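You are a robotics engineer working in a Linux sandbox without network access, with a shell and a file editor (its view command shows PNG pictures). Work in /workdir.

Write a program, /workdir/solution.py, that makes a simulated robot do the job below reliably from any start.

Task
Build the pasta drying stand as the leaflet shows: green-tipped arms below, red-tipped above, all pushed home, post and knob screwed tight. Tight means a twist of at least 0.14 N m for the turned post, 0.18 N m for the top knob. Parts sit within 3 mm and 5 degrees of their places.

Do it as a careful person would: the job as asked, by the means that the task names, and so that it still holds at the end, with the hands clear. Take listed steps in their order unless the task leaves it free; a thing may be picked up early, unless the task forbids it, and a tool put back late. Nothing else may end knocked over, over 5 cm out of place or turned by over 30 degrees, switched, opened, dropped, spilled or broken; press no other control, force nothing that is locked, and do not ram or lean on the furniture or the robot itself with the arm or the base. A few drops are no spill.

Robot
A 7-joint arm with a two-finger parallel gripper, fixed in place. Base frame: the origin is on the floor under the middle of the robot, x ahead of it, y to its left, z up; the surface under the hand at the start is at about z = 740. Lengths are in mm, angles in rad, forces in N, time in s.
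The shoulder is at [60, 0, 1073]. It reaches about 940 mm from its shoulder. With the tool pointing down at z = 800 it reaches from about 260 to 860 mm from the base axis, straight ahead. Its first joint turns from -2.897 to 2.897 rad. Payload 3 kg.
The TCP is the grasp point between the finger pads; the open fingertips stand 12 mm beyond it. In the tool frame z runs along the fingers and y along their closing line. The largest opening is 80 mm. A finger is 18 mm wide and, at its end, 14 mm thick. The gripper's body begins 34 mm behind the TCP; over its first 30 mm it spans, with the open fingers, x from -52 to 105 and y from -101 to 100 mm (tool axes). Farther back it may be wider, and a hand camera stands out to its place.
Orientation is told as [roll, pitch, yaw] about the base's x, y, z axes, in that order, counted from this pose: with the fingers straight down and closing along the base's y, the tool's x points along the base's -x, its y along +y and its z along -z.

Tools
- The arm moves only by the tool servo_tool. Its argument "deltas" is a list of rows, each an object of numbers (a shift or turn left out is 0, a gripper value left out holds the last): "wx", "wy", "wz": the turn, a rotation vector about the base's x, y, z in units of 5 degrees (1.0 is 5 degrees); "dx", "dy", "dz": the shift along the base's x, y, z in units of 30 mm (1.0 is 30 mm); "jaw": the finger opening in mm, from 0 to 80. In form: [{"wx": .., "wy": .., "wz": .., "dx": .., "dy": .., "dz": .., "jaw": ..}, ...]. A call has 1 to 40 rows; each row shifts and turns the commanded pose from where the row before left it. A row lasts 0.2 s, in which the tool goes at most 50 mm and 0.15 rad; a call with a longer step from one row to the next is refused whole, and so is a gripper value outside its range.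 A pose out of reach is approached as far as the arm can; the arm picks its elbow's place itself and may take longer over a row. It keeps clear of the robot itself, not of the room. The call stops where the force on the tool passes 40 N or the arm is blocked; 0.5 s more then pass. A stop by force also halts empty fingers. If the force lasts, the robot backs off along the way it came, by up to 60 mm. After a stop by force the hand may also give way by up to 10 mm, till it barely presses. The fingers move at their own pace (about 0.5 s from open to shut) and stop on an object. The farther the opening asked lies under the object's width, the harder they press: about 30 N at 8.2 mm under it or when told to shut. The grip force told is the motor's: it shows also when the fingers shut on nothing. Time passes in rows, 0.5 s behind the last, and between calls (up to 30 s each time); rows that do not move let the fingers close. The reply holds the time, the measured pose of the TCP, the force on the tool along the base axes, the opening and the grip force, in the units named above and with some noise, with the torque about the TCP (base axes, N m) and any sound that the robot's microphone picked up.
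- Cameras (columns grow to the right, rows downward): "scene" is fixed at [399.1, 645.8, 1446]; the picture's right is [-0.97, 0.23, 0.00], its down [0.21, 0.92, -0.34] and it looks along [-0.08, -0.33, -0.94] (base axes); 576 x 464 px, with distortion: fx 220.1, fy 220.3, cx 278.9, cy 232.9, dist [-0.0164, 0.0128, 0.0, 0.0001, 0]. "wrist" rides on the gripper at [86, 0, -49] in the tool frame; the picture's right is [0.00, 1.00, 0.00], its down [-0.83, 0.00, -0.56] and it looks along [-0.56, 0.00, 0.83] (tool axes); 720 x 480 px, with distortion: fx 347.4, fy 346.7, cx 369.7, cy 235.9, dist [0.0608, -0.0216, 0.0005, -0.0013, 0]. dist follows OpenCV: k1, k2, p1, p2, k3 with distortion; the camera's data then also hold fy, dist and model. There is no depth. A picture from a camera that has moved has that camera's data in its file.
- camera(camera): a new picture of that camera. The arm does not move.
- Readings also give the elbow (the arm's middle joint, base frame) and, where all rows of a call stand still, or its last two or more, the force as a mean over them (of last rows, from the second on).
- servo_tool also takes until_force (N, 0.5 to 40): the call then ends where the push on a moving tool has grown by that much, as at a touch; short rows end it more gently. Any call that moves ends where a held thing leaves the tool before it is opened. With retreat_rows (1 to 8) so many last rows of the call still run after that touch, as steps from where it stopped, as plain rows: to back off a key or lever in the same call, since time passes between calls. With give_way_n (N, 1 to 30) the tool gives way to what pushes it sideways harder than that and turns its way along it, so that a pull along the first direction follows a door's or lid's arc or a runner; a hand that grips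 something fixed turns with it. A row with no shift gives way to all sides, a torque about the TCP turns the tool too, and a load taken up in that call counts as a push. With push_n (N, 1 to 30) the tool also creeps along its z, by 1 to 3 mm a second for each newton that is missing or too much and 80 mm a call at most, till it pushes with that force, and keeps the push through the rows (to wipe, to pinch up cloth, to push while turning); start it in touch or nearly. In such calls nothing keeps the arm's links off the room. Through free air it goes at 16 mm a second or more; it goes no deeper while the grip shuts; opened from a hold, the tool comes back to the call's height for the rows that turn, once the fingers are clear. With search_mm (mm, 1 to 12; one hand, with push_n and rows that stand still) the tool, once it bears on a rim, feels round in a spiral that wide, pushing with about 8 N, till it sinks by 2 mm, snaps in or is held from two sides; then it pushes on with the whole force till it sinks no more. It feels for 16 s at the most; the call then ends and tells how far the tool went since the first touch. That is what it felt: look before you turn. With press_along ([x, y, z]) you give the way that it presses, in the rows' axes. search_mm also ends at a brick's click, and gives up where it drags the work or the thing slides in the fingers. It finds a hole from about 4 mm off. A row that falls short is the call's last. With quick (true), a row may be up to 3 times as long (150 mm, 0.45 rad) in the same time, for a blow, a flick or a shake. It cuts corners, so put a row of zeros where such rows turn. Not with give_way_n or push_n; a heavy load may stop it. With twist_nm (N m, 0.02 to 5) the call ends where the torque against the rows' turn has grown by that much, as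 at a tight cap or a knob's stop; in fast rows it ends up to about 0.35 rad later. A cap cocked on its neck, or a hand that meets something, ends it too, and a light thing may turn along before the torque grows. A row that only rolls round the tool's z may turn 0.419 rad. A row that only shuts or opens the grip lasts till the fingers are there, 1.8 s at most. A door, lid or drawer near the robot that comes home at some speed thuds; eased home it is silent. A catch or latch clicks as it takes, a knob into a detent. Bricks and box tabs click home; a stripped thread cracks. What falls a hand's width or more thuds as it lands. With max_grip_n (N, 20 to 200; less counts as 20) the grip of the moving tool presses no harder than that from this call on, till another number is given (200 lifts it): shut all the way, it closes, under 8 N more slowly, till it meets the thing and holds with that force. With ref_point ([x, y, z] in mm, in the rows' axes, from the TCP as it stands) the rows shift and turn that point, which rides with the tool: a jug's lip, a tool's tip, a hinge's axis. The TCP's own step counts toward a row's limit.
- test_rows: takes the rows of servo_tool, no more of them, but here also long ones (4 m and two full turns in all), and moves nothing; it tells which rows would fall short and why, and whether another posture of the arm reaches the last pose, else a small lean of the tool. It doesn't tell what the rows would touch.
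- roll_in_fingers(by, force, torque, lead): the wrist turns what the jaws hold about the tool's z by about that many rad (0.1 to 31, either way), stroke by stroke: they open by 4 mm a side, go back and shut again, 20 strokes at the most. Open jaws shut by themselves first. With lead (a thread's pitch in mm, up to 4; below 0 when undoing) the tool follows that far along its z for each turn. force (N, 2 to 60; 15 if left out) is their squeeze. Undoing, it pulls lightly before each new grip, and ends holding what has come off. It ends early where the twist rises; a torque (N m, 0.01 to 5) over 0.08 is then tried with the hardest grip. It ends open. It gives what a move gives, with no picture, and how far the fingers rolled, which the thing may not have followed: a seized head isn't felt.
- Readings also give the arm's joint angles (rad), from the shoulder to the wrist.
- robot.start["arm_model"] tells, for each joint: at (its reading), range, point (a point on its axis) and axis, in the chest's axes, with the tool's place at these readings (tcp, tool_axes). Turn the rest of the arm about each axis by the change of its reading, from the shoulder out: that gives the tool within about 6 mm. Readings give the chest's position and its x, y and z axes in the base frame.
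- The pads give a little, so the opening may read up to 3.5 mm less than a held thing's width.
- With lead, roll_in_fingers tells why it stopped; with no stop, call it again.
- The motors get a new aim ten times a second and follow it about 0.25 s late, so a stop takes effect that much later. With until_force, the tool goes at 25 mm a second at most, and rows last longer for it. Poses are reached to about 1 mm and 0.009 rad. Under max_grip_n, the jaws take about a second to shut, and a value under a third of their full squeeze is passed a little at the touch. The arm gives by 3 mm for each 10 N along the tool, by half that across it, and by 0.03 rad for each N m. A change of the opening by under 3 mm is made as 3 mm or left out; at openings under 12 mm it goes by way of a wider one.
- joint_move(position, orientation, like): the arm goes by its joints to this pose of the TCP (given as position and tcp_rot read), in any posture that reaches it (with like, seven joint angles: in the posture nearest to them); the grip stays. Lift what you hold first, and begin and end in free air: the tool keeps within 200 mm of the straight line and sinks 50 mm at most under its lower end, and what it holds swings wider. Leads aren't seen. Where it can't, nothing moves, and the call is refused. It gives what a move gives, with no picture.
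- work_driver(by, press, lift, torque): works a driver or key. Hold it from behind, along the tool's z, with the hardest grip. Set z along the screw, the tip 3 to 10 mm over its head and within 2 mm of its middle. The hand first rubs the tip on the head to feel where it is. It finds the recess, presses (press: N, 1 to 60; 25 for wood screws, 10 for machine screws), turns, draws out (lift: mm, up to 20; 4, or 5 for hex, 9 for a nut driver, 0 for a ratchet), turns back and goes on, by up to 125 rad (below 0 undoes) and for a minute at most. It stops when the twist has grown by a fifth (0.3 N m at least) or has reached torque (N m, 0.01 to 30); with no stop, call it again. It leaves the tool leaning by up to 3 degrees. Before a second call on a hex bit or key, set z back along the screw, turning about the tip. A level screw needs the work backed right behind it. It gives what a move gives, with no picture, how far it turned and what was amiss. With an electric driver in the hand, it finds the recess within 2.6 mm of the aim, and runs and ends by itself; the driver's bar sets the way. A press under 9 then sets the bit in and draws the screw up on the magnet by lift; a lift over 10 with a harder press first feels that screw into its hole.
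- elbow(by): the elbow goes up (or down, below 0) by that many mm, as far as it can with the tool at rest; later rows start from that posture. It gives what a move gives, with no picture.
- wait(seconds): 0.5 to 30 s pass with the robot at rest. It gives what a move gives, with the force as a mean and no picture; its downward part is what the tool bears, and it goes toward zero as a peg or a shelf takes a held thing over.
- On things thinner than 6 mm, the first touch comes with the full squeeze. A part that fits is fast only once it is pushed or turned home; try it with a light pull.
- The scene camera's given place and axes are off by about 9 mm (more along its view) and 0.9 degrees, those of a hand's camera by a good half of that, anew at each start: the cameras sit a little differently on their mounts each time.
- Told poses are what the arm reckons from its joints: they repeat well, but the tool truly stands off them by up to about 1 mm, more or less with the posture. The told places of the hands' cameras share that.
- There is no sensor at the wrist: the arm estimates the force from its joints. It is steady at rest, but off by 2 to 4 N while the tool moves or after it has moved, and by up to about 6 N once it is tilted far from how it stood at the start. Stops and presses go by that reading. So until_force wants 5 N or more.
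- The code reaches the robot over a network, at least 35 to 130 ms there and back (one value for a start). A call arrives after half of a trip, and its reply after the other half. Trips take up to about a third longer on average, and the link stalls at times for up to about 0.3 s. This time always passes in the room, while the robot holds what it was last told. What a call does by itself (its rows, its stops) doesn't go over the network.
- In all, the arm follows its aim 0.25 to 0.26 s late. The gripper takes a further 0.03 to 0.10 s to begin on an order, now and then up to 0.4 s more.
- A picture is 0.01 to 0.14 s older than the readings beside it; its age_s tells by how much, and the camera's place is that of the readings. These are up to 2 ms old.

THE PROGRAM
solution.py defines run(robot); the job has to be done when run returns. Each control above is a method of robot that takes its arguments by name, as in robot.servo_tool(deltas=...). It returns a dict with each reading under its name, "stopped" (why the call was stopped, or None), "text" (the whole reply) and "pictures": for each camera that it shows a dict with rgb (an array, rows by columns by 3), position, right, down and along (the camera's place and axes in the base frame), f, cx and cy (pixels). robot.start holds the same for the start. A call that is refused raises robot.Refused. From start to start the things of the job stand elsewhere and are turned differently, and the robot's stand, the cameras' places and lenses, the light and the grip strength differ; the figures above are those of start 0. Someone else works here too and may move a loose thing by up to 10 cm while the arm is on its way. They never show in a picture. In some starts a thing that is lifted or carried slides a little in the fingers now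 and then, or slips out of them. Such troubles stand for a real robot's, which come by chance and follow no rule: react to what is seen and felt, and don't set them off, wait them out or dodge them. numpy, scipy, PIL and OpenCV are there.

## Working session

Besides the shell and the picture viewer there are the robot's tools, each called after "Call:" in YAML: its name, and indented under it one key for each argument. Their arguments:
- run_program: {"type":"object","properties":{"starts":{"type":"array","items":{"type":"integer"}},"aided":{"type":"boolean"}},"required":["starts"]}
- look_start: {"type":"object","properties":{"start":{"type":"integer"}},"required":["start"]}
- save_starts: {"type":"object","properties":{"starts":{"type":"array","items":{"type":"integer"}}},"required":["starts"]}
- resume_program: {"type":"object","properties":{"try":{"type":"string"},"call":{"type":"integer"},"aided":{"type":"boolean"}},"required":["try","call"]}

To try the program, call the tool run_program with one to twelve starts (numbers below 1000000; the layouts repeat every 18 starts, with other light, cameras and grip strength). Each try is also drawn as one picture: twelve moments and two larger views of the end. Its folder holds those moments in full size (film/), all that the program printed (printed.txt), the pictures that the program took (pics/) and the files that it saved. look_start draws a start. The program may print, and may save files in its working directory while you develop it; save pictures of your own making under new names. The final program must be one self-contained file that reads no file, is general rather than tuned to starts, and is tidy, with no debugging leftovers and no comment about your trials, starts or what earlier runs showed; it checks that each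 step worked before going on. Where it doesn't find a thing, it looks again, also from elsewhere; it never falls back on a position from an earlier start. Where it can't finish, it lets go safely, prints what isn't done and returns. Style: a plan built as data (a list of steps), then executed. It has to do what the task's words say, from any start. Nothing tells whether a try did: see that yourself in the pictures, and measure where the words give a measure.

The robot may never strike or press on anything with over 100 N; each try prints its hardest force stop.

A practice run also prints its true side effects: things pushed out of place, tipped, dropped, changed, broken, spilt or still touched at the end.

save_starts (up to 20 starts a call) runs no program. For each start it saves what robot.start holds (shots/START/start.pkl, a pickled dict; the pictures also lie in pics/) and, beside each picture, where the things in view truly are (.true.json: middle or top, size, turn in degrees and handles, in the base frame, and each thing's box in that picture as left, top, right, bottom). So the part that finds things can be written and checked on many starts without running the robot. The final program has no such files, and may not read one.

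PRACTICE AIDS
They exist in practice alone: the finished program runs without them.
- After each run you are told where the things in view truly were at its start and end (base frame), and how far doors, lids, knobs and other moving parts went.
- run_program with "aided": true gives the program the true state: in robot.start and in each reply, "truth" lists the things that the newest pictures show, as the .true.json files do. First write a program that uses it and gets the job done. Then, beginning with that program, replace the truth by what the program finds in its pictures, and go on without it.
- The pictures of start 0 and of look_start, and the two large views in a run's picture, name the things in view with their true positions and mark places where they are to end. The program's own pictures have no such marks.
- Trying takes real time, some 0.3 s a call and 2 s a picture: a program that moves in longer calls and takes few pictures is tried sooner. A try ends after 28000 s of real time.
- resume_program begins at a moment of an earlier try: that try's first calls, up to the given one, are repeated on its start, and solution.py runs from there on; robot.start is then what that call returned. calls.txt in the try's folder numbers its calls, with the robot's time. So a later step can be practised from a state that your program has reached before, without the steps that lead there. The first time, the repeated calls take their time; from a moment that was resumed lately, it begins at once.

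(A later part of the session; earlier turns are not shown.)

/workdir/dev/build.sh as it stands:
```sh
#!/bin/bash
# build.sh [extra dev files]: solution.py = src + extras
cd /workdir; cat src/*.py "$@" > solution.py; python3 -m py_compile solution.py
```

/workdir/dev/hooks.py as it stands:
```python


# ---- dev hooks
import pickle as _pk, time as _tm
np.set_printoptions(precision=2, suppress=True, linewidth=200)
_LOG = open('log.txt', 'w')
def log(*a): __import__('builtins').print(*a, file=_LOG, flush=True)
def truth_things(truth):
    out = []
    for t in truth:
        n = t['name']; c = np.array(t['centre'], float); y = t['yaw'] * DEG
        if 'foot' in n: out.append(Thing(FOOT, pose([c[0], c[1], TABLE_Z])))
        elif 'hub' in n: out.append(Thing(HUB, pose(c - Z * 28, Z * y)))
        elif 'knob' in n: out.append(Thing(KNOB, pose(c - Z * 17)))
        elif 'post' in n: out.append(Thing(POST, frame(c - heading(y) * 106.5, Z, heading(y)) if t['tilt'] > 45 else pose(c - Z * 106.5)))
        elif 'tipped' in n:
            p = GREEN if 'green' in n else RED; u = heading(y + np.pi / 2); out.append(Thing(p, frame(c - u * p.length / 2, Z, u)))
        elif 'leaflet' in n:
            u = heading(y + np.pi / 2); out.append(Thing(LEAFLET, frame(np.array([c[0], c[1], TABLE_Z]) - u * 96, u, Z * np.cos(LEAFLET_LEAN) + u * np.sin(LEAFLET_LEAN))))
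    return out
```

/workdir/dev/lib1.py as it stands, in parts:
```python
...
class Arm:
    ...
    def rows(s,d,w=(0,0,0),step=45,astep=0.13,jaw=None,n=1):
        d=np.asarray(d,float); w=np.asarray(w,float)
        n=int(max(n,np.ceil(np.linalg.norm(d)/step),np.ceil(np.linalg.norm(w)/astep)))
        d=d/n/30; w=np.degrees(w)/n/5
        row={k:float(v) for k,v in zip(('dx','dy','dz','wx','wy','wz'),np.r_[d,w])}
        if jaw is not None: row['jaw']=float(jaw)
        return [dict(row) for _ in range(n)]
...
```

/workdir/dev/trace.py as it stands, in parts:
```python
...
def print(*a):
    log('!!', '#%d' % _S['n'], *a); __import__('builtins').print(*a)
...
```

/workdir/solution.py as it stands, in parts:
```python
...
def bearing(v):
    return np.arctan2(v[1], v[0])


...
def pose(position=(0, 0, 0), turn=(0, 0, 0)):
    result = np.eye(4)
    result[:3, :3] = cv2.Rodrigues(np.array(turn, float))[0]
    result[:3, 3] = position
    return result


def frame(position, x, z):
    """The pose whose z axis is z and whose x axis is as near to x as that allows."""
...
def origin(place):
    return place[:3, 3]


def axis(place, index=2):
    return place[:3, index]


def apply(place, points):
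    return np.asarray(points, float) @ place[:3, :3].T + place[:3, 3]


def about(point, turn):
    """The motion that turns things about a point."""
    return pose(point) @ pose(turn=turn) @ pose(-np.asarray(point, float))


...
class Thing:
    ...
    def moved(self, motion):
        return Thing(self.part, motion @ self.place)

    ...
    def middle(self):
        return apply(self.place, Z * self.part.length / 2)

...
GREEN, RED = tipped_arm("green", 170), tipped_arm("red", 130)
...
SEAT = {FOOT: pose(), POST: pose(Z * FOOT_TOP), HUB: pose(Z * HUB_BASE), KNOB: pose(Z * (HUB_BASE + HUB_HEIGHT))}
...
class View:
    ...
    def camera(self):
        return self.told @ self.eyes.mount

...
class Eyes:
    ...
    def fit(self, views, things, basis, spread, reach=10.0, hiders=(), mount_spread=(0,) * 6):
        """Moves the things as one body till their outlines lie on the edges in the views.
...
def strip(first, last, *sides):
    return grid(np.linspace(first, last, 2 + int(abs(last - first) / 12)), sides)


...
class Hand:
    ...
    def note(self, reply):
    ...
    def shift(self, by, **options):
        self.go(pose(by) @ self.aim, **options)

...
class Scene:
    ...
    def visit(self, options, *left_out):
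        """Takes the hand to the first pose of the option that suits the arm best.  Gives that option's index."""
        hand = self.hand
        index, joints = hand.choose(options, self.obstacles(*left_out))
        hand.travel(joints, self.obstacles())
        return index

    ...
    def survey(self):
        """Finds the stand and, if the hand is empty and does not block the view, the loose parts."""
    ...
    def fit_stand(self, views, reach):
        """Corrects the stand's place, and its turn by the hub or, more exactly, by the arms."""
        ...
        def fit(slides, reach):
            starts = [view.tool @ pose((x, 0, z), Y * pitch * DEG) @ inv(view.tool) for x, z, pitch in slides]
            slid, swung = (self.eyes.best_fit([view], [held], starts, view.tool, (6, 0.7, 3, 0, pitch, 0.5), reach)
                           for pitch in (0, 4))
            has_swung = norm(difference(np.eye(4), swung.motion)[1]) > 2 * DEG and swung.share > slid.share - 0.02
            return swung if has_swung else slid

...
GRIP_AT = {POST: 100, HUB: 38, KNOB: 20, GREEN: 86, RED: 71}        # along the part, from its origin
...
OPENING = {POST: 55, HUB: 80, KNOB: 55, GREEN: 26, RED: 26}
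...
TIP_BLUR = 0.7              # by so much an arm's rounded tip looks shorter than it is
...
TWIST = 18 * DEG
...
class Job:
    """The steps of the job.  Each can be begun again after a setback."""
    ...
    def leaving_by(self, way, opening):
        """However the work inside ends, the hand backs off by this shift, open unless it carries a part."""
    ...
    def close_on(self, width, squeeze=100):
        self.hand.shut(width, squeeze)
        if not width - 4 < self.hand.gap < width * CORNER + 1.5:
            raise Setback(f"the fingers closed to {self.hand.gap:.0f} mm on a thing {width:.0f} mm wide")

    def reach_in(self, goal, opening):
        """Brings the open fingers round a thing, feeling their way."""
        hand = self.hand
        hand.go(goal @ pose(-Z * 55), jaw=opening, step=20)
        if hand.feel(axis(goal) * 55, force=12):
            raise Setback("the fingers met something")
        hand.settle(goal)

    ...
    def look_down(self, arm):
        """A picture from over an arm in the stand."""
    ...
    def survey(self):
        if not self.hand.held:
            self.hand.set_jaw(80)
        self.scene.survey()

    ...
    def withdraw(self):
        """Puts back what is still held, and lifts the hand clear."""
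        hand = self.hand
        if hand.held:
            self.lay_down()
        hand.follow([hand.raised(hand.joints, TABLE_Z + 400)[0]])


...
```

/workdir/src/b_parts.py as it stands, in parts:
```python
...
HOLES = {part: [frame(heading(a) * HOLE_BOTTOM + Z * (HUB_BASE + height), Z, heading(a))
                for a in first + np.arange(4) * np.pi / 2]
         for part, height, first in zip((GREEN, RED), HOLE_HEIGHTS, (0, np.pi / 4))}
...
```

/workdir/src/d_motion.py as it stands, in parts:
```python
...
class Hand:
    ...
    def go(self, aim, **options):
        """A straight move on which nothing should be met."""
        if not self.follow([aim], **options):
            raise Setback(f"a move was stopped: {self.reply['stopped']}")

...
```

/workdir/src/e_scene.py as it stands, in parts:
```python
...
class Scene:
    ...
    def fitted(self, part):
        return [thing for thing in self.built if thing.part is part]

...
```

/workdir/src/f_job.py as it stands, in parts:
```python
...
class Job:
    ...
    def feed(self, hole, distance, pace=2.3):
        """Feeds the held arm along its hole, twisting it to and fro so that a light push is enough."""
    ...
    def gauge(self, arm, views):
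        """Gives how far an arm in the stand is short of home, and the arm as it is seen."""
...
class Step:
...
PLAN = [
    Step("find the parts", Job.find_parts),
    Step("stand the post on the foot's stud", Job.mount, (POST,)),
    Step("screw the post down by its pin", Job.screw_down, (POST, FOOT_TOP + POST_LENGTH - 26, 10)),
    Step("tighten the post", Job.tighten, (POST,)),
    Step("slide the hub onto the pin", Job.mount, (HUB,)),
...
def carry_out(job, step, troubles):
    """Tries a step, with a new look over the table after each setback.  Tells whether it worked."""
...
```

```bash
cd /workdir && for r in 071_start443 071_start445 073_start456 073_start457 073_start460; do timeout 200 python3 dev/final.py $r; done; ls runs/073_start457; tail -5 runs/073_start457/calls.txt | cut -c1-200
```

```text
071_start443 single  -0.2  -0.3  -1.1  -0.9  -1.4  -1.0  -0.1  -0.0
             multi   -0.8  -0.7  -1.1  -1.0  -0.7  -0.6  -0.7  -0.3  q   0.9   0.9   0.9   0.9   0.9   0.9   0.9   0.9 t 2
             multi2  -0.8  -0.7  -1.1  -1.0  -0.7  -0.6  -0.7  -0.4
             z      919.6 920.0 920.3 920.4 942.4 942.3 942.2 942.0
             droop    0.7   0.3   0.2  -0.2   2.0   2.1   2.2   2.1
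             side    -0.0   0.0  -0.8  -0.6   0.1  -0.7   0.2  -0.5
             z hole 920.5 920.5 920.5 920.1 944.3 944.4 944.3 944.1
071_start445 single  -0.8  -0.8  -0.3  -0.5  -0.3  -0.7  -0.7  -0.6
             multi   -0.9  -0.8  -0.7  -0.9  -0.2  -0.6  -0.6  -0.7  q   0.9   0.9   0.9   0.9   0.9   0.9   0.9   0.9 t 2
             multi2  -0.9  -0.8  -0.7  -0.9  -0.3  -0.6  -0.6  -0.7
             z      919.6 917.5 917.6 919.6 942.0 942.3 942.4 942.0
             droop    0.5   2.2   2.1   0.5   2.2   2.2   2.0   2.2
             side     0.1   0.2   0.5  -0.1   1.7   2.2   0.5  -0.3
             z hole 920.3 920.4 920.4 920.3 944.2 944.3 944.4 944.1
073_start456 single  -0.4  -1.1  -0.2  -0.6  -0.4  -0.3  -0.5  -0.4
             multi   -0.7  -0.9  -0.8  -0.9  -0.7  -0.8  -0.7  -0.5  q   0.9   0.9   0.9   0.9   0.9   0.9   0.9   0.9 t 2
             multi2  -0.7  -0.9  -0.7  -0.9  -0.7  -0.8  -0.7  -0.5
             z      919.8 920.5 917.5 920.8 942.3 942.2 942.2 942.3
             droop    0.5  -0.1   2.2  -0.1   2.3   2.2   2.2   2.2
             side    -0.2   0.2   0.4  -0.0  -0.2   0.2   0.3   0.8
             z hole 920.5 920.4 920.5 920.6 944.5 944.3 944.3 944.5
073_start457 single  -1.0  -1.3  -0.9  -1.0  -1.1  -0.8  -0.8  -0.7
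             multi   -1.0  -0.8  -1.1  -0.8  -0.8  -0.7  -0.9  -0.4  q   0.9   0.9   0.9   0.9   0.9   0.9   0.9   0.9 t 2
             multi2  -1.0  -0.8  -1.1  -0.8  -0.8  -0.7  -0.9  -0.5
             z      919.9 917.8 920.1 918.1 942.2 942.4 942.2 942.2
             droop    0.3   2.0   0.0   1.8   2.0   2.2   2.2   2.3
             side     0.2  -0.1   0.3   0.1   0.4   0.0  -0.5  -0.4
             z hole 920.2 920.3 920.2 920.4 944.1 944.5 944.3 944.4
073_start460 single  -0.5  -0.3  -0.9  -0.4   0.2   0.4   0.3   0.3
             multi   -0.9  -0.6  -0.9  -0.8  -0.5  -0.5  -0.8  -0.6  q   1.0   0.9   0.9   1.0   0.9   0.9   0.9   0.9 t 2
             multi2  -0.9  -0.6  -1.0  -0.8  -0.5  -0.5  -0.7  -0.6
             z      919.7 917.5 919.9 919.8 942.2 942.0 942.1 942.2
             droop    0.5   2.1   0.4   0.4   2.2   2.3   2.3   2.1
             side     0.0   0.1   0.0   0.1  -0.6  -0.0   0.4  -0.1
             z hole 920.3 920.3 920.4 920.3 944.2 944.3 944.2 944.2
calls.txt
film
film.png
pics
printed.txt
solution.py
584 1183.0 s camera
585 1186.3 s joint_move
586 1187.1 s servo_tool
587 1187.3 s camera
588 1193.8 s servo_tool
```

```bash
cd /workdir && cat src/e_scene.py; cat shots/7/*wrist*.true.json shots/7/pics/*scene*.true.json 2>/dev/null | head -c 1500
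```

```text
# --------------------------------------------------------------------------- what is on the table

STOCK = {POST: 1, GREEN: 4, RED: 4, HUB: 1, KNOB: 1}
GOOD_FIT, CLEAR_FIT = 0.4, 0.75     # shares of an outline that lie on edges
NEAREST_LOOK = 320.0                # from the shoulder


class Scene:
    """Knows where the things are, and looks for them with the hand's camera."""

    def __init__(self, hand, eyes):
        self.hand, self.eyes = hand, eyes
        self.table = None
        self.stand = np.eye(4)
        self.built = [Thing(FOOT, SEAT[FOOT])]      # placed in the stand's frame
        self.loose, self.leaflet, self.racks = [], [], {}
        self.sweeps = 0

    @property
    def standing(self):
        return [thing.moved(self.stand) for thing in self.built]

    def fitted(self, part):
        return [thing for thing in self.built if thing.part is part]

    def obstacles(self, *left_out):
        things = self.standing + self.loose + self.leaflet + list(self.racks.values())
        return [thing for thing in things if thing not in left_out and thing.part not in left_out]

    def outlying(self, spots, farthest):
        """By how much spots on the table are too near or far for the arm, or too near the edge or the leaflet."""
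        reach = norm(self.hand.kinematics.outward(spots), axis=1)
        inside = np.array([cv2.pointPolygonTest(self.table, tuple(spot[:2]), True) for spot in spots])
        return [530 - reach, reach - farthest, 100 - inside, 170 - self.leaflet[0].distance(spots)]

    def open_places(self, thing):
        """The thing's pose in the nearest open spot, turned every way."""
        shifts = grid(np.arange(-600, 601, 20), np.arange(-600, 601, 20), [0])
        spots = thing.middle + shifts
        lack = self.outlying(spots, 680) + [290 - norm((spots - origin(self.stand))[:, :2], axis=1)]
        lack += [3 * (thing.part.length / 2 + 30 - other.distance(spots)) for other in self.obstacles(thing)]
        shift = shifts[np.argmin(norm(shifts, axis=1) + 10 * np.maximum(lack, 0).sum(axis=0))]
        return [pose(shift) @ about(thing.middle, Z * turn * DEG) @ thing.place for turn in range(0, 360, 15)]

    def visit(self, options, *left_out):
        """Takes the hand to the first pose of the option that suits the arm best.  Gives that option's index."""
        hand = self.hand
        index, joints = hand.choose(options, self.obstacles(*left_out))
        hand.travel(joints, self.obstacles())
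        return index

    def look_at(self, point, yaw, height, side=0.0):
        """A picture of a point from so high over it; yaw 0 looks away from the robot."""
        outward, options = self.hand.kinematics.outward, []
        for change in (0, -20, 20, -40, 40):
            back = heading(bearing(-outward(point)) + (yaw + change) * DEG)
            place = point + Z * height + back * (0.6 * height - 56) + np.cross(Z, back) * side
            place += unit(outward(place)) * max(NEAREST_LOOK - norm(outward(place)), 0)
            options.append((abs(change) / 10, [frame(place, back, -Z)]))
        self.visit(options)
        return self.eyes.look()

    def sweep(self):
        """Pictures from high up, as far to either side as the table goes; from other places each time."""
        kinematics = self.hand.kinematics
        first = bearing(kinematics.outward(origin(self.stand if self.leaflet else self.hand.place)))
        turn, reach = ((0, 500), (-0.2, 450), (0.15, 540))[self.sweeps % 3]
        self.sweeps += 1

        def look(step):
            out = heading(first + turn + step * 0.55)
            place = kinematics.shoulder * (1, 1, 0) + out * reach + Z * (TABLE_Z + 440)
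            self.visit([(0, [frame(place, -out, -Z - out * 0.25)])])
            return self.eyes.look()

        views = [look(0)]
        for steps, side in (((1, 2, 3), -1), ((-1, -2, -3), 0)):
            view = views[0]
            for step in steps:
                if np.array_split(view.maps["table"], 3, axis=1)[side].mean() < 0.25:
                    break
                view = look(step)
                views.append(view)
        return views

    def chart(self, views, hiders=()):
        return Chart(views, TABLE_Z + 20, self.hand.kinematics.shoulder, 1100, hiders)

    def find(self, views, chart, part, count=1, known=()):
        """The likeliest things of a kind in the views, apart from the known ones."""
        pattern, turns, lies = LOOKS[part]
        results = []
        for place, turn, score in chart.matches(pattern, turns, self.table, count + 3, max(part.width, 20)):
            guesses = [Thing(part, pose([*place, TABLE_Z], Z * turn) @ lie) for lie in lies]
            thing, quality = self.eyes.slide(views, guesses, 25 if part in (LEAFLET, FOOT) else 10, known)
            results.append((score * quality, thing))
        found = []
        for merit, thing in sorted(results, key=lambda result: -result[0]):
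            if merit > 0.15 and all(other.distance(thing.middle) > 3 for other in [*known, *found]):
                found.append(thing)
        return found[:count]

    def missing(self, part):
        """How many parts of a kind are neither in the stand nor known to lie on the table."""
        return STOCK[part] - sum(thing.part is part for thing in self.built + self.loose)

    def survey(self):
        """Finds the stand and, if the hand is empty and does not block the view, the loose parts."""
        views = self.sweep()
        if not self.leaflet:
            self.eyes.set_balance(views)
            chart = self.chart(views)
            self.table = chart.table()
            self.leaflet = self.find(views, chart, LEAFLET)
        feet = self.find(views, self.chart(views, self.leaflet), FOOT)
        if not self.eyes.calibrated and not (feet and self.leaflet):
            raise Setback("the foot or the leaflet is not to be seen")
        if feet:        # arms in the stand may hide it from above
            self.stand = pose(origin(feet[0].place) - origin(self.stand)) @ self.stand
        if self.eyes.calibrated:
            self.inspect(reach=20)
        else:
            views = self.calibrate(views)
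            self.leaflet = [self.eyes.slide(views, self.leaflet, 20)[0]]
        if not self.hand.held:
            self.find_loose(views)

    def find_loose(self, views):
        chart, before, self.loose = self.chart(views, self.leaflet + self.standing), self.loose, []
        for part in filter(self.missing, STOCK):
            found = self.find(views, chart, part, self.missing(part), self.obstacles(RACK))
            self.loose += found
            if len(found) == 4 and part not in self.racks:
                middle = np.mean([thing.middle for thing in found], axis=0) * (1, 1, 0) + Z * TABLE_Z
                self.racks[part] = Thing(RACK, frame(middle, axis(found[0].place), Z))
        if self.sweeps > 1:
            for thing in self.loose:
                if all(thing.offset(old.place) > 8 for old in before):
                    self.examine(thing)

    def examine(self, thing):
        """Looks from three sides at a thing that has been moved or dropped, to tell how it lies."""
        views = [self.look_at(thing.middle, yaw, 300 if thing.part.length > 100 else 220) for yaw in (-70, 0, 70)]
        hiders = self.obstacles(thing, RACK, LEAFLET)
        flat, flat_quality = self.eyes.slide(views, resting_poses(thing), 15, hiders)
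        leaning, leaning_quality = self.eyes.slide(views, resting_poses(flat)[:2] + [flat], 15, hiders, lean=8)
        thing.place = (leaning if leaning_quality > flat_quality + 0.08 else flat).place

    def calibrate(self, far_views):
        """Works out the camera's place on its mount from the foot seen from all round."""
        eyes, centre = self.eyes, apply(self.stand, Z * FOOT_TOP)
        near_views = [self.look_at(centre, *where) for where in
                      ((-100, 130), (-90, 270, 110), (0, 270, -110), (10, 130), (130, 270), (140, 130))]
        views = far_views + near_views
        for reach in (25, 6):
            fit = eyes.fit(views, self.standing, self.stand, (20, 20, 0, 0, 0, 0), reach,
                           mount_spread=(6, 6, 6, 0.8, 0.8, 0.8))
            self.stand = fit.motion @ self.stand
        if fit.quality < 0.7:
            eyes.mount = np.eye(4)
            raise Setback("the camera could not be calibrated on the foot")
        eyes.calibrated = True
        return views

    def stand_motion(self, views, things, reach, spin=0):
        """How the stand has slid and turned, going by these parts of it."""
        hiders = self.standing[len(things):]
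        turns = (0, -15, 15) if spin and reach > 10 else (0,)
        fit = self.eyes.best_fit(views, things, [about(origin(self.stand), Z * turn * DEG) for turn in turns],
                                 self.stand, (reach, reach, 0, 0, 0, spin), reach, hiders)
        if fit.support.get("bright", 0) < 0.85:     # the rim's three edges are easily mixed up
            toward = heading(bearing(origin(views[0].camera) - origin(self.stand)))
            fit = self.eyes.best_fit(views, things, [pose(toward * nudge) @ fit.motion for nudge in (0, -5, 5)],
                                     self.stand, (3, 3, 0, 0, 0, spin), 1.5, hiders)
        if fit.support.get("bright", 0) < GOOD_FIT:
            raise Setback("the foot is not where it was")
        return fit.motion

    def fit_stand(self, views, reach):
        """Corrects the stand's place, and its turn by the hub or, more exactly, by the arms."""
        core = len(SEAT)
        self.stand = self.stand_motion(views, self.standing[:core], reach, 8 if self.fitted(HUB) else 0) @ self.stand
        if self.standing[core:]:
            fit = self.eyes.fit(views, self.standing[core:], self.stand, (0, 0, 3, 0, 0, 4), 12, self.standing[:core])
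            if fit.quality > GOOD_FIT:
                self.stand = self.stand @ pose(turn=Z * bearing(axis(fit.motion, 0)))

    def foot_shift(self, view, limit=6):
        """How far the foot is from where it is thought to be."""
        shift = origin(self.stand_motion([view], self.standing[:1], 10))
        if norm(shift) > limit:
            raise Setback("the foot is not where it was")
        return shift

    def inspect(self, reach=15):
        """Measures the stand from three sides, looking past what is held."""
        side = 110 if self.hand.held else 0
        views = [self.look_at(apply(self.stand, Z * FOOT_TOP), yaw, 310, side) for yaw in (-80, 0, 80)]
        self.fit_stand(views, reach)
        if self.fitted(HUB) and not self.fitted(GREEN):
            if sum(view.hole_evidence(self.fitted(HUB)[0].moved(self.stand)) for view in views) < 0:
                self.stand = self.stand @ pose(turn=Z * np.pi / 4)
        return views

    def confirm_top(self):
        """Makes sure that the last part put on the stand is there.  Gives how far it is over its seat."""
        views = self.inspect()
        *others, top = self.standing
        fit = self.eyes.fit(views, [top], top.place, (1, 1, 4, 1, 1, 0), 6, others)
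        if fit.quality < GOOD_FIT:
            self.built.pop()
            raise Setback(f"the {top.part.name} is not on the stand")
        return origin(inv(self.stand @ SEAT[top.part]) @ fit.motion @ top.place)[2]

    def seen_hold(self, view, least=0.6):
        """Where the camera sees the held part, in the tool's frame; None if it cannot be made out."""
        held = self.hand.held.moved(view.tool)

        def fit(slides, reach):
            starts = [view.tool @ pose((x, 0, z), Y * pitch * DEG) @ inv(view.tool) for x, z, pitch in slides]
            slid, swung = (self.eyes.best_fit([view], [held], starts, view.tool, (6, 0.7, 3, 0, pitch, 0.5), reach)
                           for pitch in (0, 4))
            has_swung = norm(difference(np.eye(4), swung.motion)[1]) > 2 * DEG and swung.share > slid.share - 0.02
            return swung if has_swung else slid

        best = fit([(0, 0, 0)], 10)
        if best.share < CLEAR_FIT:
            far = fit(grid((0, -12, 12, -24), (0, -6, 6, 14), (0, -12, 12)), 6)
            if far.share > best.share + 0.12:
                best = far
            elif held.part in (HUB, KNOB):      # against a dark ground their fits drift
                best.motion = np.eye(4)
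        return inv(view.tool) @ best.motion @ held.place if best.share > least else None

    def check_hold(self, view):
        """Follows a slide or swing of the held part, where it is more than the picture's own error.

        Gives how far the part has slid between the pads."""
        held, seen = self.hand.held, self.seen_hold(view)
        before = held.place
        if seen is not None:
            shift, turn = difference(held.place, seen)
            doubt = 2 if held.part is not HUB else 4
            if abs(turn[1]) > doubt * DEG:
                held.place = pose(shift * (1, 0, 1)) @ about(origin(held.place), Y * turn[1]) @ held.place
            else:
                held.place = pose(shift * (1, 0, 1) * (np.abs(shift) > doubt)) @ held.place
        return norm(origin(held.place @ inv(before)))

    def clings(self, thing):
        """Tells whether a thing that has just been let go has followed one of the pads aside."""
        view = self.eyes.look()
        across = axis(view.tool, 1)
        starts = [pose(across * aside) for aside in (0, -10, 10)]
        fit = self.eyes.best_fit([view], [thing], starts, view.tool, (2, 3, 2, 3, 2, 3), 4)
        return abs((apply(fit.motion, thing.middle) - origin(view.tool)) @ across) > 6

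    def locate(self, thing):
        """Measures a loose thing from close by.  Gives the motion from where it was thought to be."""
        view = self.eyes.look()
        upright_hub = thing.part is HUB and not thing.lying
        guesses = [thing.moved(about(thing.middle, Z * turn * DEG)) for turn in ((0, -15, 15) if upright_hub else (0,))]
        seen, quality = self.eyes.slide([view], guesses, 10, self.obstacles(thing, RACK, LEAFLET))
        if quality < GOOD_FIT:
            raise Setback(f"the {thing.part.name} is not where it was")
        motion, thing.place = seen.place @ inv(thing.place), seen.place
        return motion


{"time_s": 0.0, "things": [{"name": "marble foot", "centre": [213.0, 412.0, 758.0], "size": [160.0, 160.0, 36.0], "yaw": -61.0, "tilt": 0, "foot_top_z": [740.0, 776.0], "box": [226, 196, 301, 264]}, {"name": "arm hub", "centre": [329.0, 552.0, 768.0], "size": [58.0, 58.0, 56.0], "yaw": 21.0, "tilt": 0, "foot_top_z": [740.0, 796.0], "box": [247, 291, 283, 330]}, {"name": "long green-tipped arm", "centre": [-20.0, 819.0, 764.0], "size": [12.0, 12.0, 170.0], "yaw": -45.0, "tilt": 90, "foot_top_z": [758.0, 770.0], "box": [478, 250, 513, 338]}, {"name": "long green-tipped arm", "centre": [10.0, 789.0, 764.0], "size": [12.0, 12.0, 170.0], "yaw": -45.0, "tilt": 90, "foot_top_z": [758.0, 770.0], "box": [458, 249, 489, 338]}, {"name": "long green-tipped arm", "centre": [39.0, 759.0, 764.0], "size": [12.0, 12.0, 170.0], "yaw": -45.0, "tilt": 90, "foot_top_z": [758.0, 770.0], "box": [437, 248, 465, 336]}, {"name": "long green-tipped arm", "centre": [69.0, 730.0, 764.0], "size": [12.0, 12.0, 170.0], "yaw": -45.0, "tilt": 90, "foot_top_z": [758.0, 770.0], "box": [417, 247, 441, 335]}, {"name": "short red-tipped arm", "centre": [447.0, 352.0, 764.0], "size":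 [12.0, 12.0, 130.0], "yaw": -45.0, "tilt": 90, "foot_top_z": [758.0, 770.0], "box": [143, 245, 165, 309]}, {"name": "short red-tipped arm", "centre": [477.0, 323.0, 764.0], "size": [12.0, 12.0, 130.0], "yaw": -45.0, "tilt": 90, "foot_top_z": [758.0, 770.0], "box": [120, 245, 145, 309]}, {"name": "short red-tipped arm", "centre": [506.0
```

```bash
cd /workdir && cat > /tmp/probe_base.py <<'EOF'
def restore(robot):
    import glob, json, types, os
    from PIL import Image
    run_dir = open('/tmp/which').read().strip(); start = int(run_dir.split('start')[1])
    def load(f):
        d = json.load(open(f[:-4] + '.json')); d['rgb'] = np.array(Image.open(f).convert('RGB')); return d
    files = sorted(glob.glob(f'/workdir/runs/{run_dir}/pics/*_wrist.png'), key=lambda f: int(os.path.basename(f).split('_')[0]))
    st = dict(_pk.load(open(f'/workdir/shots/{start%18}/start.pkl', 'rb')), stopped=None)
    pics = iter(files[1:])
    fake = types.SimpleNamespace(start=st, Refused=KeyError, camera=lambda camera: dict(pictures=dict(wrist=load(next(pics)))))
    old = Job(fake); old.scene.visit = lambda *a: 0; old.scene.find_loose = lambda *a: 0
    old.scene.survey()
    robot.start = dict(robot.wait(seconds=0.5), arm_model=st['arm_model'], pictures=robot.camera(camera='wrist')['pictures'])
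    job = Job(robot); s = job.scene
    job.eyes.mount, job.eyes.balance, s.stand, arms = _pk.load(open(f'/tmp/final_{run_dir}.pkl', 'rb'))
    job.eyes.calibrated = True; s.leaflet = old.scene.leaflet; s.table = old.scene.table; s.sweeps = 1
    s.built = [Thing(p, SEAT[p]) for p in SEAT] + [Thing(GREEN if 'green' in n else RED, pl) for n, pl in arms]
    return job

def measure_all(job, tag):
    s = job.scene; arms = s.built[4:]
    views = [job.look_down(a) for a in arms]
    s.fit_stand(views, 10); rows = []; seen = []
    for arm in arms:
        t = arm.moved(s.stand); others = [o.moved(s.stand) for o in s.built if o is not arm]
        f = job.eyes.fit(views, [t], t.place, (0, 0, 10, 2, 2, 0), 20, others); m = t.moved(f.motion)
        rows.append((origin(inv(t.place) @ m.place)[2] + TIP_BLUR, m.middle[2], -np.degrees(np.arcsin(axis(m.place)[2])))); seen.append(m)
    print(tag, 'stand', origin(s.stand)[:2].round(1), round(np.degrees(bearing(axis(s.stand, 0))), 1))
    for name, col in zip(('gap  ', 'z    ', 'droop'), np.transpose(rows)): print('  ', name, ' '.join('%6.1f' % x for x in col))
    return seen

@contextmanager
def holding(job, arm, thing):
    hand, line = job.hand, axis(thing.place)
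    ways = [frame(apply(thing.place, Z * along), line, -Z) for along in (GRIP_AT[arm.part], arm.part.length - 13)]
    ends = [pose(-line * 5) @ about(thing.middle, line * twist) for twist in (-TWIST, TWIST)]
    options = [(0, [way @ pose(-Z * 70), *(end @ way for end in ends), way]) for way in ways]
    grip = ways[job.scene.visit(options, arm.part)]
    with job.leaving_by(-axis(grip) * 60, OPENING[arm.part]):
        job.reach_in(grip, OPENING[arm.part])
        job.close_on(arm.part.width)
        hand.held = thing.moved(inv(hand.place))
        try: yield line
        finally: hand.held = None
EOF
cat > /tmp/probe6.py <<'EOF'
def run(robot):
    job = restore(robot); s, hand = job.scene, job.hand; arms = s.built[4:]
    seen = measure_all(job, 'before')
    for k in (0, 1, 4, 5):
        with holding(job, arms[k], seen[k]) as line:
            hand.note(robot.wait(seconds=0.5)); p0, f0 = origin(hand.place), hand.force; out = []
            for _ in range(6):
                hand.shift(line * 0.8, step=0.4); hand.note(robot.wait(seconds=0.5))
                out.append('%.1f:%.1f' % ((origin(hand.place) - p0) @ line, (hand.force - f0) @ line))
            print('pull', k, ' '.join(out))
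        seen = measure_all(job, 'after pull %d' % k)
    job.withdraw()
EOF
echo 073_start457 > /tmp/which; dev/build.sh dev/hooks.py /tmp/probe_base.py /tmp/probe6.py
```

```text
(no output)
```

Call:
resume_program:
  try: "073_start457"
  call: 588

```text
start 457: the program ran to its end; ended at 1623 s after 239 calls; force stops 0; side effects: none; picture: runs/074_start457/film.png
truly, at the start (base frame, mm): marble foot middle [213.0, 412.0, 758.0], turned -61.0 degrees; arm hub middle [329.0, 552.0, 768.0], turned 21.0 degrees; long green-tipped arm middle [-20.0, 819.0, 764.0], turned -45.0 degrees; long green-tipped arm middle [10.0, 789.0, 764.0], turned -45.0 degrees; long green-tipped arm middle [39.0, 759.0, 764.0], turned -45.0 degrees; long green-tipped arm middle [69.0, 730.0, 764.0], turned -45.0 degrees; short red-tipped arm middle [447.0, 352.0, 764.0], turned -45.0 degrees; short red-tipped arm middle [477.0, 323.0, 764.0], turned -45.0 degrees; short red-tipped arm middle [506.0, 293.0, 764.0], turned -45.0 degrees; short red-tipped arm middle [536.0, 263.0, 764.0], turned -45.0 degrees; turned post middle [182.0, 712.0, 758.0], turned 67.0 degrees; top knob middle [283.0, 620.0, 757.0], turned 157.0 degrees
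truly, at the end (base frame, mm): marble foot middle [198.0, 519.0, 758.0], turned -59.0 degrees; arm hub middle [198.0, 519.0, 935.0], turned 23.0 degrees; long green-tipped arm middle [161.0, 604.0, 919.0], turned 24.0 degrees; long green-tipped arm middle [113.0, 482.0, 921.0], turned 114.0 degrees; long green-tipped arm middle [283.0, 557.0, 918.0], turned -66.0 degrees; long green-tipped arm middle [236.0, 433.0, 921.0], turned -156.0 degrees; short red-tipped arm middle [126.0, 547.0, 942.0], turned 69.0 degrees; short red-tipped arm middle [226.0, 590.0, 943.0], turned -22.0 degrees; short red-tipped arm middle [171.0, 452.0, 943.0], turned 158.0 degrees; short red-tipped arm middle [266.0, 493.0, 943.0], turned -112.0 degrees; turned post middle [198.0, 519.0, 869.0], turned 102.0 degrees; top knob middle [198.0, 519.0, 980.0], turned 171.0 degrees
before stand [198.5 519.5] -66.9
   gap     -0.2   -0.1   -0.3    0.0    0.0   -0.0   -0.2    0.2
   z      920.0  917.7  920.2  918.1  942.3  942.3  942.2  942.3
   droop    0.7    2.3    0.6    2.0    2.4    2.4    2.5    2.4
pull 0 0.0:-0.1 0.2:-2.7 0.3:-4.3 1.0:-4.2 2.4:-3.9 2.4:-4.1
after pull 0 stand [198.4 519.6] -66.9
   gap      1.9    0.1   -0.4   -0.1   -0.0    0.1   -0.2    0.3
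   z      920.3  917.7  920.3  918.1  942.3  942.3  942.3  942.3
   droop    0.5    2.2    0.5    2.0    2.4    2.4    2.4    2.4
pull 1 -0.0:0.1 -0.0:-2.3 0.1:-2.0 0.1:-6.0 0.4:-6.3 1.0:-6.9
after pull 1 stand [198.7 519.4] -66.7
   gap      1.8    0.4   -0.3   -0.0   -0.0   -0.0   -0.2    0.2
   z      920.2  917.6  920.1  918.0  942.3  942.3  942.3  942.3
   droop    0.5    2.3    0.6    2.0    2.4    2.4    2.4    2.4
pull 4 1.0:-1.5 1.5:-1.1 2.5:-0.3 3.4:-0.6 4.8:-1.1 4.8:-0.8
after pull 4 stand [198.6 519.4] -66.7
   gap      1.9    0.6   -0.4    0.1    4.7    0.1   -0.2    0.3
   z      920.1  917.5  920.1  918.1  941.5  942.3  942.2  942.3
   droop    0.6    2.3    0.6    2.0    3.1    2.4    2.4    2.4
pull 5 0.5:-0.2 1.4:-1.4 1.4:-1.2 2.9:0.5 2.9:0.6 3.6:-0.6
after pull 5 stand [198.7 519.4] -66.7
   gap      1.8    0.4   -0.3   -0.0    4.8    3.7   -0.2    0.3
   z      920.2  917.8  920.1  918.1  941.5  941.8  942.2  942.4
   droop    0.5    2.2    0.6    2.0    3.1    2.9    2.5    2.3
```

```bash
cd /workdir; cp /tmp/probe_base.py dev/probe_base.py; cat > /tmp/probe7.py <<'EOF'
def profile(job, robot, line, steps, size, tag, limit=9):
    hand = job.hand
    hand.note(robot.wait(seconds=0.5)); p0, f0 = origin(hand.place), hand.force; out = []
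    for _ in range(steps):
        hand.shift(line * size, step=1); hand.note(robot.wait(seconds=0.5))
        out.append('%.1f:%.1f' % ((origin(hand.place) - p0) @ line, (hand.force - f0) @ line))
        if abs((hand.force - f0) @ line) > limit: break
    print(tag, ' '.join(out))

def run(robot):
    job = restore(robot); s, hand = job.scene, job.hand; arms = s.built[4:]
    seen = measure_all(job, 'before')
    # red 4: level it, draw it nearly out, push it straight in and 6 mm beyond, pull again
    with holding(job, arms[4], seen[4]) as line:
        hole = s.stand @ arms[4].place; line = axis(hole)
        hand.go(hole @ inv(hand.held.place), step=1, swing=0.01)
        profile(job, robot, line, 9, 2, 'red out')
        profile(job, robot, -line, 16, 1.5, 'red in ')
        profile(job, robot, line, 8, 1.2, 'red out')
        profile(job, robot, -line, 5, 1.2, 'red in ')
    seen = measure_all(job, 'after red')
    # red 5 and drooped green 1: only lift them level
    for k in (5, 1):
        with holding(job, arms[k], seen[k]) as line:
            hole = s.stand @ arms[k].place
            hand.go(pose(Z * 0.7) @ hole @ inv(hand.held.place), step=1, swing=0.01)
    seen = measure_all(job, 'after levelling 5, 1')
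    robot.wait(seconds=30); robot.wait(seconds=30)
    seen = measure_all(job, 'a minute later')
    job.withdraw()
EOF
dev/build.sh dev/hooks.py dev/probe_base.py /tmp/probe7.py; grep -n "HOLES\|HOLE_HEIGHTS" src/*.py
```

```text
src/b_parts.py:8:HOLE_HEIGHTS = 14.0, 38.0
src/b_parts.py:108:HOLES = {part: [frame(heading(a) * HOLE_BOTTOM + Z * (HUB_BASE + height), Z, heading(a))
src/b_parts.py:110:         for part, height, first in zip((GREEN, RED), HOLE_HEIGHTS, (0, np.pi / 4))}
src/c_vision.py:112:            pixels = np.array([self.project(apply(side, spot + Z * height)) for height in HOLE_HEIGHTS])
src/f_job.py:63:    if thing.part in HOLES:
src/f_job.py:348:        return [hole for hole in HOLES[part] if all(axis(hole) @ line < 0.9 for line in taken)]
src/f_job.py:485:        for part in HOLES:
src/f_job.py:487:                self.add_arms(part, len(HOLES[part]))
```

Call:
resume_program:
  try: "073_start457"
  call: 588

```text
start 457: the program ran to its end; ended at 1623 s after 213 calls; force stops 0; side effects: none; picture: runs/075_start457/film.png
truly, at the start (base frame, mm): marble foot middle [213.0, 412.0, 758.0], turned -61.0 degrees; arm hub middle [329.0, 552.0, 768.0], turned 21.0 degrees; long green-tipped arm middle [-20.0, 819.0, 764.0], turned -45.0 degrees; long green-tipped arm middle [10.0, 789.0, 764.0], turned -45.0 degrees; long green-tipped arm middle [39.0, 759.0, 764.0], turned -45.0 degrees; long green-tipped arm middle [69.0, 730.0, 764.0], turned -45.0 degrees; short red-tipped arm middle [447.0, 352.0, 764.0], turned -45.0 degrees; short red-tipped arm middle [477.0, 323.0, 764.0], turned -45.0 degrees; short red-tipped arm middle [506.0, 293.0, 764.0], turned -45.0 degrees; short red-tipped arm middle [536.0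, 263.0, 764.0], turned -45.0 degrees; turned post middle [182.0, 712.0, 758.0], turned 67.0 degrees; top knob middle [283.0, 620.0, 757.0], turned 157.0 degrees
truly, at the end (base frame, mm): marble foot middle [197.0, 519.0, 758.0], turned -59.0 degrees; arm hub middle [197.0, 519.0, 935.0], turned 24.0 degrees; long green-tipped arm middle [160.0, 604.0, 919.0], turned 24.0 degrees; long green-tipped arm middle [113.0, 481.0, 921.0], turned 114.0 degrees; long green-tipped arm middle [282.0, 557.0, 921.0], turned -66.0 degrees; long green-tipped arm middle [235.0, 434.0, 921.0], turned -156.0 degrees; short red-tipped arm middle [129.0, 545.0, 943.0], turned 69.0 degrees; short red-tipped arm middle [224.0, 587.0, 943.0], turned -21.0 degrees; short red-tipped arm middle [171.0, 451.0, 943.0], turned 158.0 degrees; short red-tipped arm middle [265.0, 492.0, 943.0], turned -112.0 degrees; turned post middle [197.0, 519.0, 869.0], turned 102.0 degrees; top knob middle [197.0, 519.0, 980.0], turned 171.0 degrees
before stand [198.4 519.5] -66.7
   gap     -0.1   -0.0   -0.3    0.0    0.1   -0.1   -0.2    0.3
   z      920.0  917.6  920.2  918.1  942.4  942.2  942.2  942.4
   droop    0.7    2.3    0.5    2.0    2.3    2.4    2.4    2.3
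red out 1.6:-0.7 3.6:1.3 4.9:0.4 7.4:0.4 9.7:-0.6 11.0:-0.7 13.3:0.4 14.5:0.3 16.8:-1.6
red in  1.0:-2.0 2.7:-3.2 4.8:-2.4 5.6:-2.2 7.3:-5.0 9.2:-4.1 10.1:-4.7 11.9:-4.4 13.3:-3.4 14.9:-3.4 16.3:-4.9 17.7:-4.5 18.0:-7.0 18.8:-9.9
red out 0.8:-1.3 0.9:-3.3 1.0:-6.0 2.3:-6.9 3.6:-7.5 5.1:-10.1
red in  1.2:-2.6 2.0:-3.3 3.3:-4.5 4.0:-4.8 4.1:-8.5
after red stand [198.3 519. ] -66.3
   gap     -0.1    0.0   -0.2   -0.0    0.1    0.0   -0.1    0.3
   z      919.7  917.7  920.0  918.1  942.2  942.3  942.2  942.2
   droop    0.9    2.2    0.7    2.0    2.4    2.3    2.5    2.5
after levelling 5, 1 stand [198.3 519. ] -66.1
   gap     -0.1    0.0   -0.3   -0.0    0.0    0.8   -0.1    0.2
   z      919.8  920.3  919.9  918.1  942.2  942.2  942.2  942.2
   droop    0.8    0.5    0.8    2.0    2.5    2.4    2.5    2.5
a minute later stand [198.3 519. ] -66.2
   gap     -0.2    0.1   -0.3   -0.1    0.0    0.8   -0.1    0.3
   z      919.8  920.5  920.0  918.2  942.3  942.4  942.3  942.3
   droop    0.8    0.4    0.7    1.9    2.3    2.3    2.4    2.3
```

View /workdir/runs/073_start457/film.png

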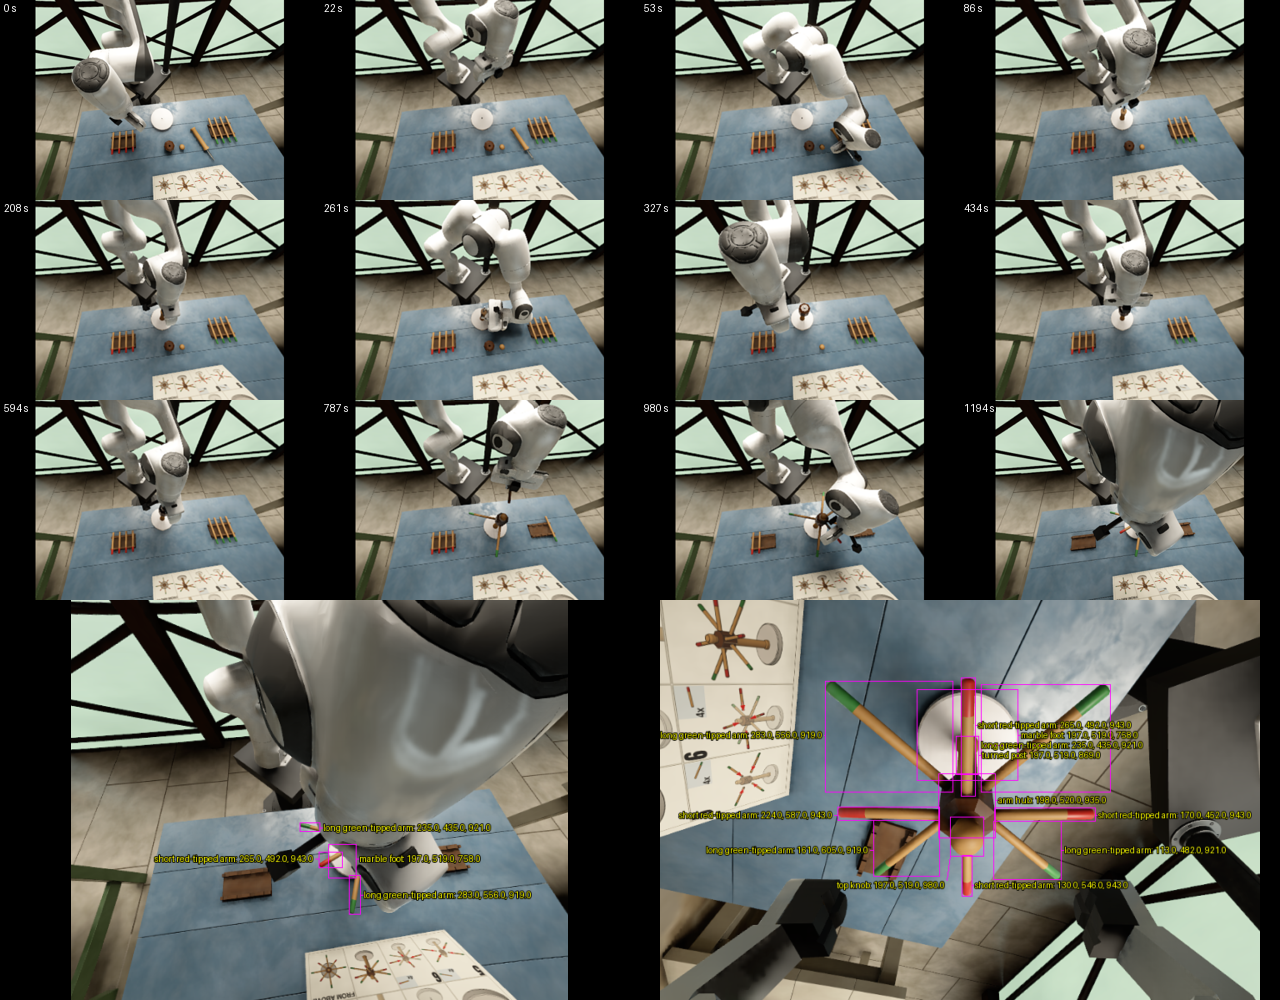

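```bash
cd /workdir; cat > /tmp/probe8.py <<'EOF'
def profile(job, robot, line, steps, size, tag, limit=9):
    hand = job.hand
    hand.note(robot.wait(seconds=0.5)); p0, f0 = origin(hand.place), hand.force; out = []
    for _ in range(steps):
        hand.shift(line * size, step=1); hand.note(robot.wait(seconds=0.5))
        out.append('%.1f:%.1f' % ((origin(hand.place) - p0) @ line, (hand.force - f0) @ line))
        if abs((hand.force - f0) @ line) > limit: break
    print(tag, ' '.join(out))

def run(robot):
    job = Job(robot); s = job.scene
    troubles = Setback, robot.Refused
    for step in PLAN[:9]:
        assert carry_out(job, step, troubles)
    low, up = HOLES[GREEN], HOLES[RED]
    todo = [(RED, low[0], 'red/low'), (RED, low[1], 'red/low'), (GREEN, low[2], 'green/low'), (RED, up[0], 'red/up'),
            (GREEN, up[1], 'green/up'), (GREEN, up[3], 'green/up'), (RED, up[2], 'red/up')]
    for part, hole, name in todo:
        job.next_hole = lambda part: hole
        if not carry_out(job, Step(name, Job.add_arms, (part, len(s.fitted(part)) + 1)), troubles): continue
        arm = s.built[-1]
        view = job.look_down(arm); s.fit_stand([view], 10); gap, seen = job.gauge(arm, [view])
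        try:
            with holding(job, arm, seen) as line:
                profile(job, robot, line, 6, 1.0, name + ' gap %.1f out' % gap)
                job.feed(hole, 7.5, 1.5)
        except Setback as e: print(name, e)
    measure_all(job, 'end')
    job.withdraw()
EOF
dev/build.sh dev/hooks.py dev/probe_base.py /tmp/probe8.py
```

```text
(no output)
```

Call:
run_program:
  starts: [461,462]

```text
start 461: the program ran to its end; ended at 1419 s after 768 calls; force stops 0; side effects: none; picture: runs/076_start461/film.png
truly, at the start (base frame, mm): marble foot middle [264.0, 479.0, 758.0], turned -133.0 degrees; arm hub middle [371.0, 398.0, 768.0], turned 41.0 degrees; long green-tipped arm middle [86.0, 783.0, 764.0], turned -45.0 degrees; long green-tipped arm middle [116.0, 754.0, 764.0], turned -45.0 degrees; long green-tipped arm middle [146.0, 724.0, 764.0], turned -45.0 degrees; long green-tipped arm middle [175.0, 694.0, 764.0], turned -45.0 degrees; short red-tipped arm middle [553.0, 317.0, 764.0], turned -45.0 degrees; short red-tipped arm middle [583.0, 287.0, 764.0], turned -45.0 degrees; short red-tipped arm middle [612.0, 258.0, 764.0], turned -45.0 degrees; short red-tipped arm middle [642.0, 228.0, 764.0], turned -45.0 degrees; turned post middle [187.0, 632.0, 758.0], turned -161.0 degrees; top knob middle [514.0, 430.0, 757.0], turned -161.0 degrees
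truly, at the end (base frame, mm): marble foot middle [264.0, 483.0, 758.0], turned -138.0 degrees; arm hub middle [264.0, 483.0, 935.0], turned 61.0 degrees; long green-tipped arm middle [86.0, 783.0, 764.0], turned -45.0 degrees; long green-tipped arm middle [237.0, 571.0, 945.0], turned 16.0 degrees; long green-tipped arm middle [290.0, 394.0, 944.0], turned -164.0 degrees; long green-tipped arm middle [345.0, 438.0, 921.0], turned -118.0 degrees; short red-tipped arm middle [200.0, 517.0, 919.0], turned 62.0 degrees; short red-tipped arm middle [231.0, 418.0, 919.0], turned 154.0 degrees; short red-tipped arm middle [194.0, 462.0, 943.0], turned 107.0 degrees; short red-tipped arm middle [334.0, 502.0, 943.0], turned -75.0 degrees; turned post middle [264.0, 483.0, 869.0], turned -24.0 degrees; top knob middle [264.0, 483.0, 980.0], turned -157.0 degrees; leaflet middle [574.0, 734.0, 873.0], turned -46.0 degrees
red/low gap -0.7 out 0.8:-0.4 1.8:-0.8 2.9:-1.1 3.8:-1.5 4.8:-1.7 5.8:-1.5
Setback in 'red/low': there is no room for the hand
Setback in 'red/low': there is no room for the hand
red/low gap -0.2 out 1.0:-0.2 2.0:-0.7 3.1:-0.8 3.1:-0.8 4.2:-2.0 4.9:-1.9
green/low gap -0.5 out 0.2:-2.7 1.2:-3.4 1.2:-3.3 2.8:-3.0 3.5:-3.2 4.4:-3.6
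red/up gap -0.0 out 0.8:-0.3 2.1:-0.4 3.6:-1.1 4.1:-1.6 5.7:-1.3 5.7:-1.3
green/up gap 0.2 out 0.2:-2.3 0.3:-4.7 1.6:-6.5 2.2:-7.1 2.8:-7.4 4.1:-7.4
green/up gap -1.3 out 0.1:-1.8 0.3:-4.3 1.2:-5.6 2.8:-5.9 3.4:-6.0 4.7:-6.5
red/up gap -0.3 out 1.3:-0.2 2.2:-0.8 3.8:-0.6 4.7:-0.2 4.6:-0.3 6.5:-0.6
end stand [263.7 483.1] 151.4
   gap      0.1    0.2    0.1    0.1    0.3   -0.3   -0.0
   z      918.4  918.1  919.7  942.2  943.4  944.3  942.4
   droop    2.3    2.6    0.9    2.5    1.0    0.5    2.3

start 462: the program ran to its end; ended at 1687 s after 973 calls; force stops 0; side effects: none; picture: runs/076_start462/film.png
truly, at the start (base frame, mm): marble foot middle [275.0, 316.0, 758.0], turned 118.0 degrees; arm hub middle [535.0, 495.0, 768.0], turned 31.0 degrees; long green-tipped arm middle [51.0, 748.0, 764.0], turned -45.0 degrees; long green-tipped arm middle [80.0, 718.0, 764.0], turned -45.0 degrees; long green-tipped arm middle [110.0, 689.0, 764.0], turned -45.0 degrees; long green-tipped arm middle [140.0, 659.0, 764.0], turned -45.0 degrees; short red-tipped arm middle [518.0, 282.0, 764.0], turned -45.0 degrees; short red-tipped arm middle [547.0, 252.0, 764.0], turned -45.0 degrees; short red-tipped arm middle [577.0, 222.0, 764.0], turned -45.0 degrees; short red-tipped arm middle [607.0, 192.0, 764.0], turned -45.0 degrees; turned post middle [95.0, 452.0, 758.0], turned 147.0 degrees; top knob middle [467.0, 361.0, 757.0], turned 38.0 degrees
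truly, at the end (base frame, mm): marble foot middle [295.0, 471.0, 758.0], turned 123.0 degrees; arm hub middle [294.0, 471.0, 935.0], turned 58.0 degrees; long green-tipped arm middle [51.0, 748.0, 764.0], turned -45.0 degrees; long green-tipped arm middle [384.0, 493.0, 946.0], turned -76.0 degrees; long green-tipped arm middle [205.0, 448.0, 944.0], turned 104.0 degrees; long green-tipped arm middle [246.0, 392.0, 921.0], turned 149.0 degrees; short red-tipped arm middle [332.0, 533.0, 919.0], turned -32.0 degrees; short red-tipped arm middle [232.0, 508.0, 919.0], turned 59.0 degrees; short red-tipped arm middle [277.0, 541.0, 943.0], turned 14.0 degrees; short red-tipped arm middle [310.0, 400.0, 943.0], turned -167.0 degrees; turned post middle [295.0, 471.0, 869.0], turned 155.0 degrees; top knob middle [295.0, 471.0, 980.0], turned 38.0 degrees
red/low gap 1.1 out 0.7:0.2 1.5:-0.9 2.6:-1.3 3.8:-1.7 4.8:-1.9 5.5:-1.6
Setback in 'red/low': there is no room for the hand
Setback in 'red/low': there is no room for the hand
Setback in 'red/low': there is no room for the hand
Setback in 'red/low': there is no room for the hand
Setback in 'red/low': there is no room for the hand
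Setback in 'red/low': there is no room for the hand
Setback in 'red/low': there is no room for the hand
red/low gap 0.5 out 0.7:0.3 1.9:0.6 3.0:0.0 3.7:-0.1 4.8:0.0 6.0:0.1
green/low gap 0.9 out 0.2:-3.7 0.8:-5.7 1.3:-6.0 2.3:-5.7 4.5:-3.1 5.0:-5.9
red/up gap 0.6 out 1.1:-0.2 2.0:-0.0 3.4:-0.7 4.3:-0.5 5.2:-1.1 6.4:-1.4
green/up gap 0.2 out 0.1:-2.6 1.3:-3.3 1.3:-3.2 2.5:-3.4 3.6:-3.2 4.7:-2.9
green/up gap 0.2 out 0.2:-2.7 0.3:-5.2 0.7:-6.0 1.0:-5.9 2.1:-6.3 3.0:-6.5
red/up gap 1.4 out 1.0:-0.3 1.8:0.1 3.2:0.4 4.1:0.1 5.2:0.3 6.1:-0.3
end stand [294.8 470.1] 58.7
   gap     -0.0    0.0   -0.3    0.0   -0.2   -0.0   -0.1
   z      918.3  918.5  920.2  942.3  943.9  945.0  942.5
   droop    2.4    2.2    0.6    2.3    0.8   -0.0    2.2
```

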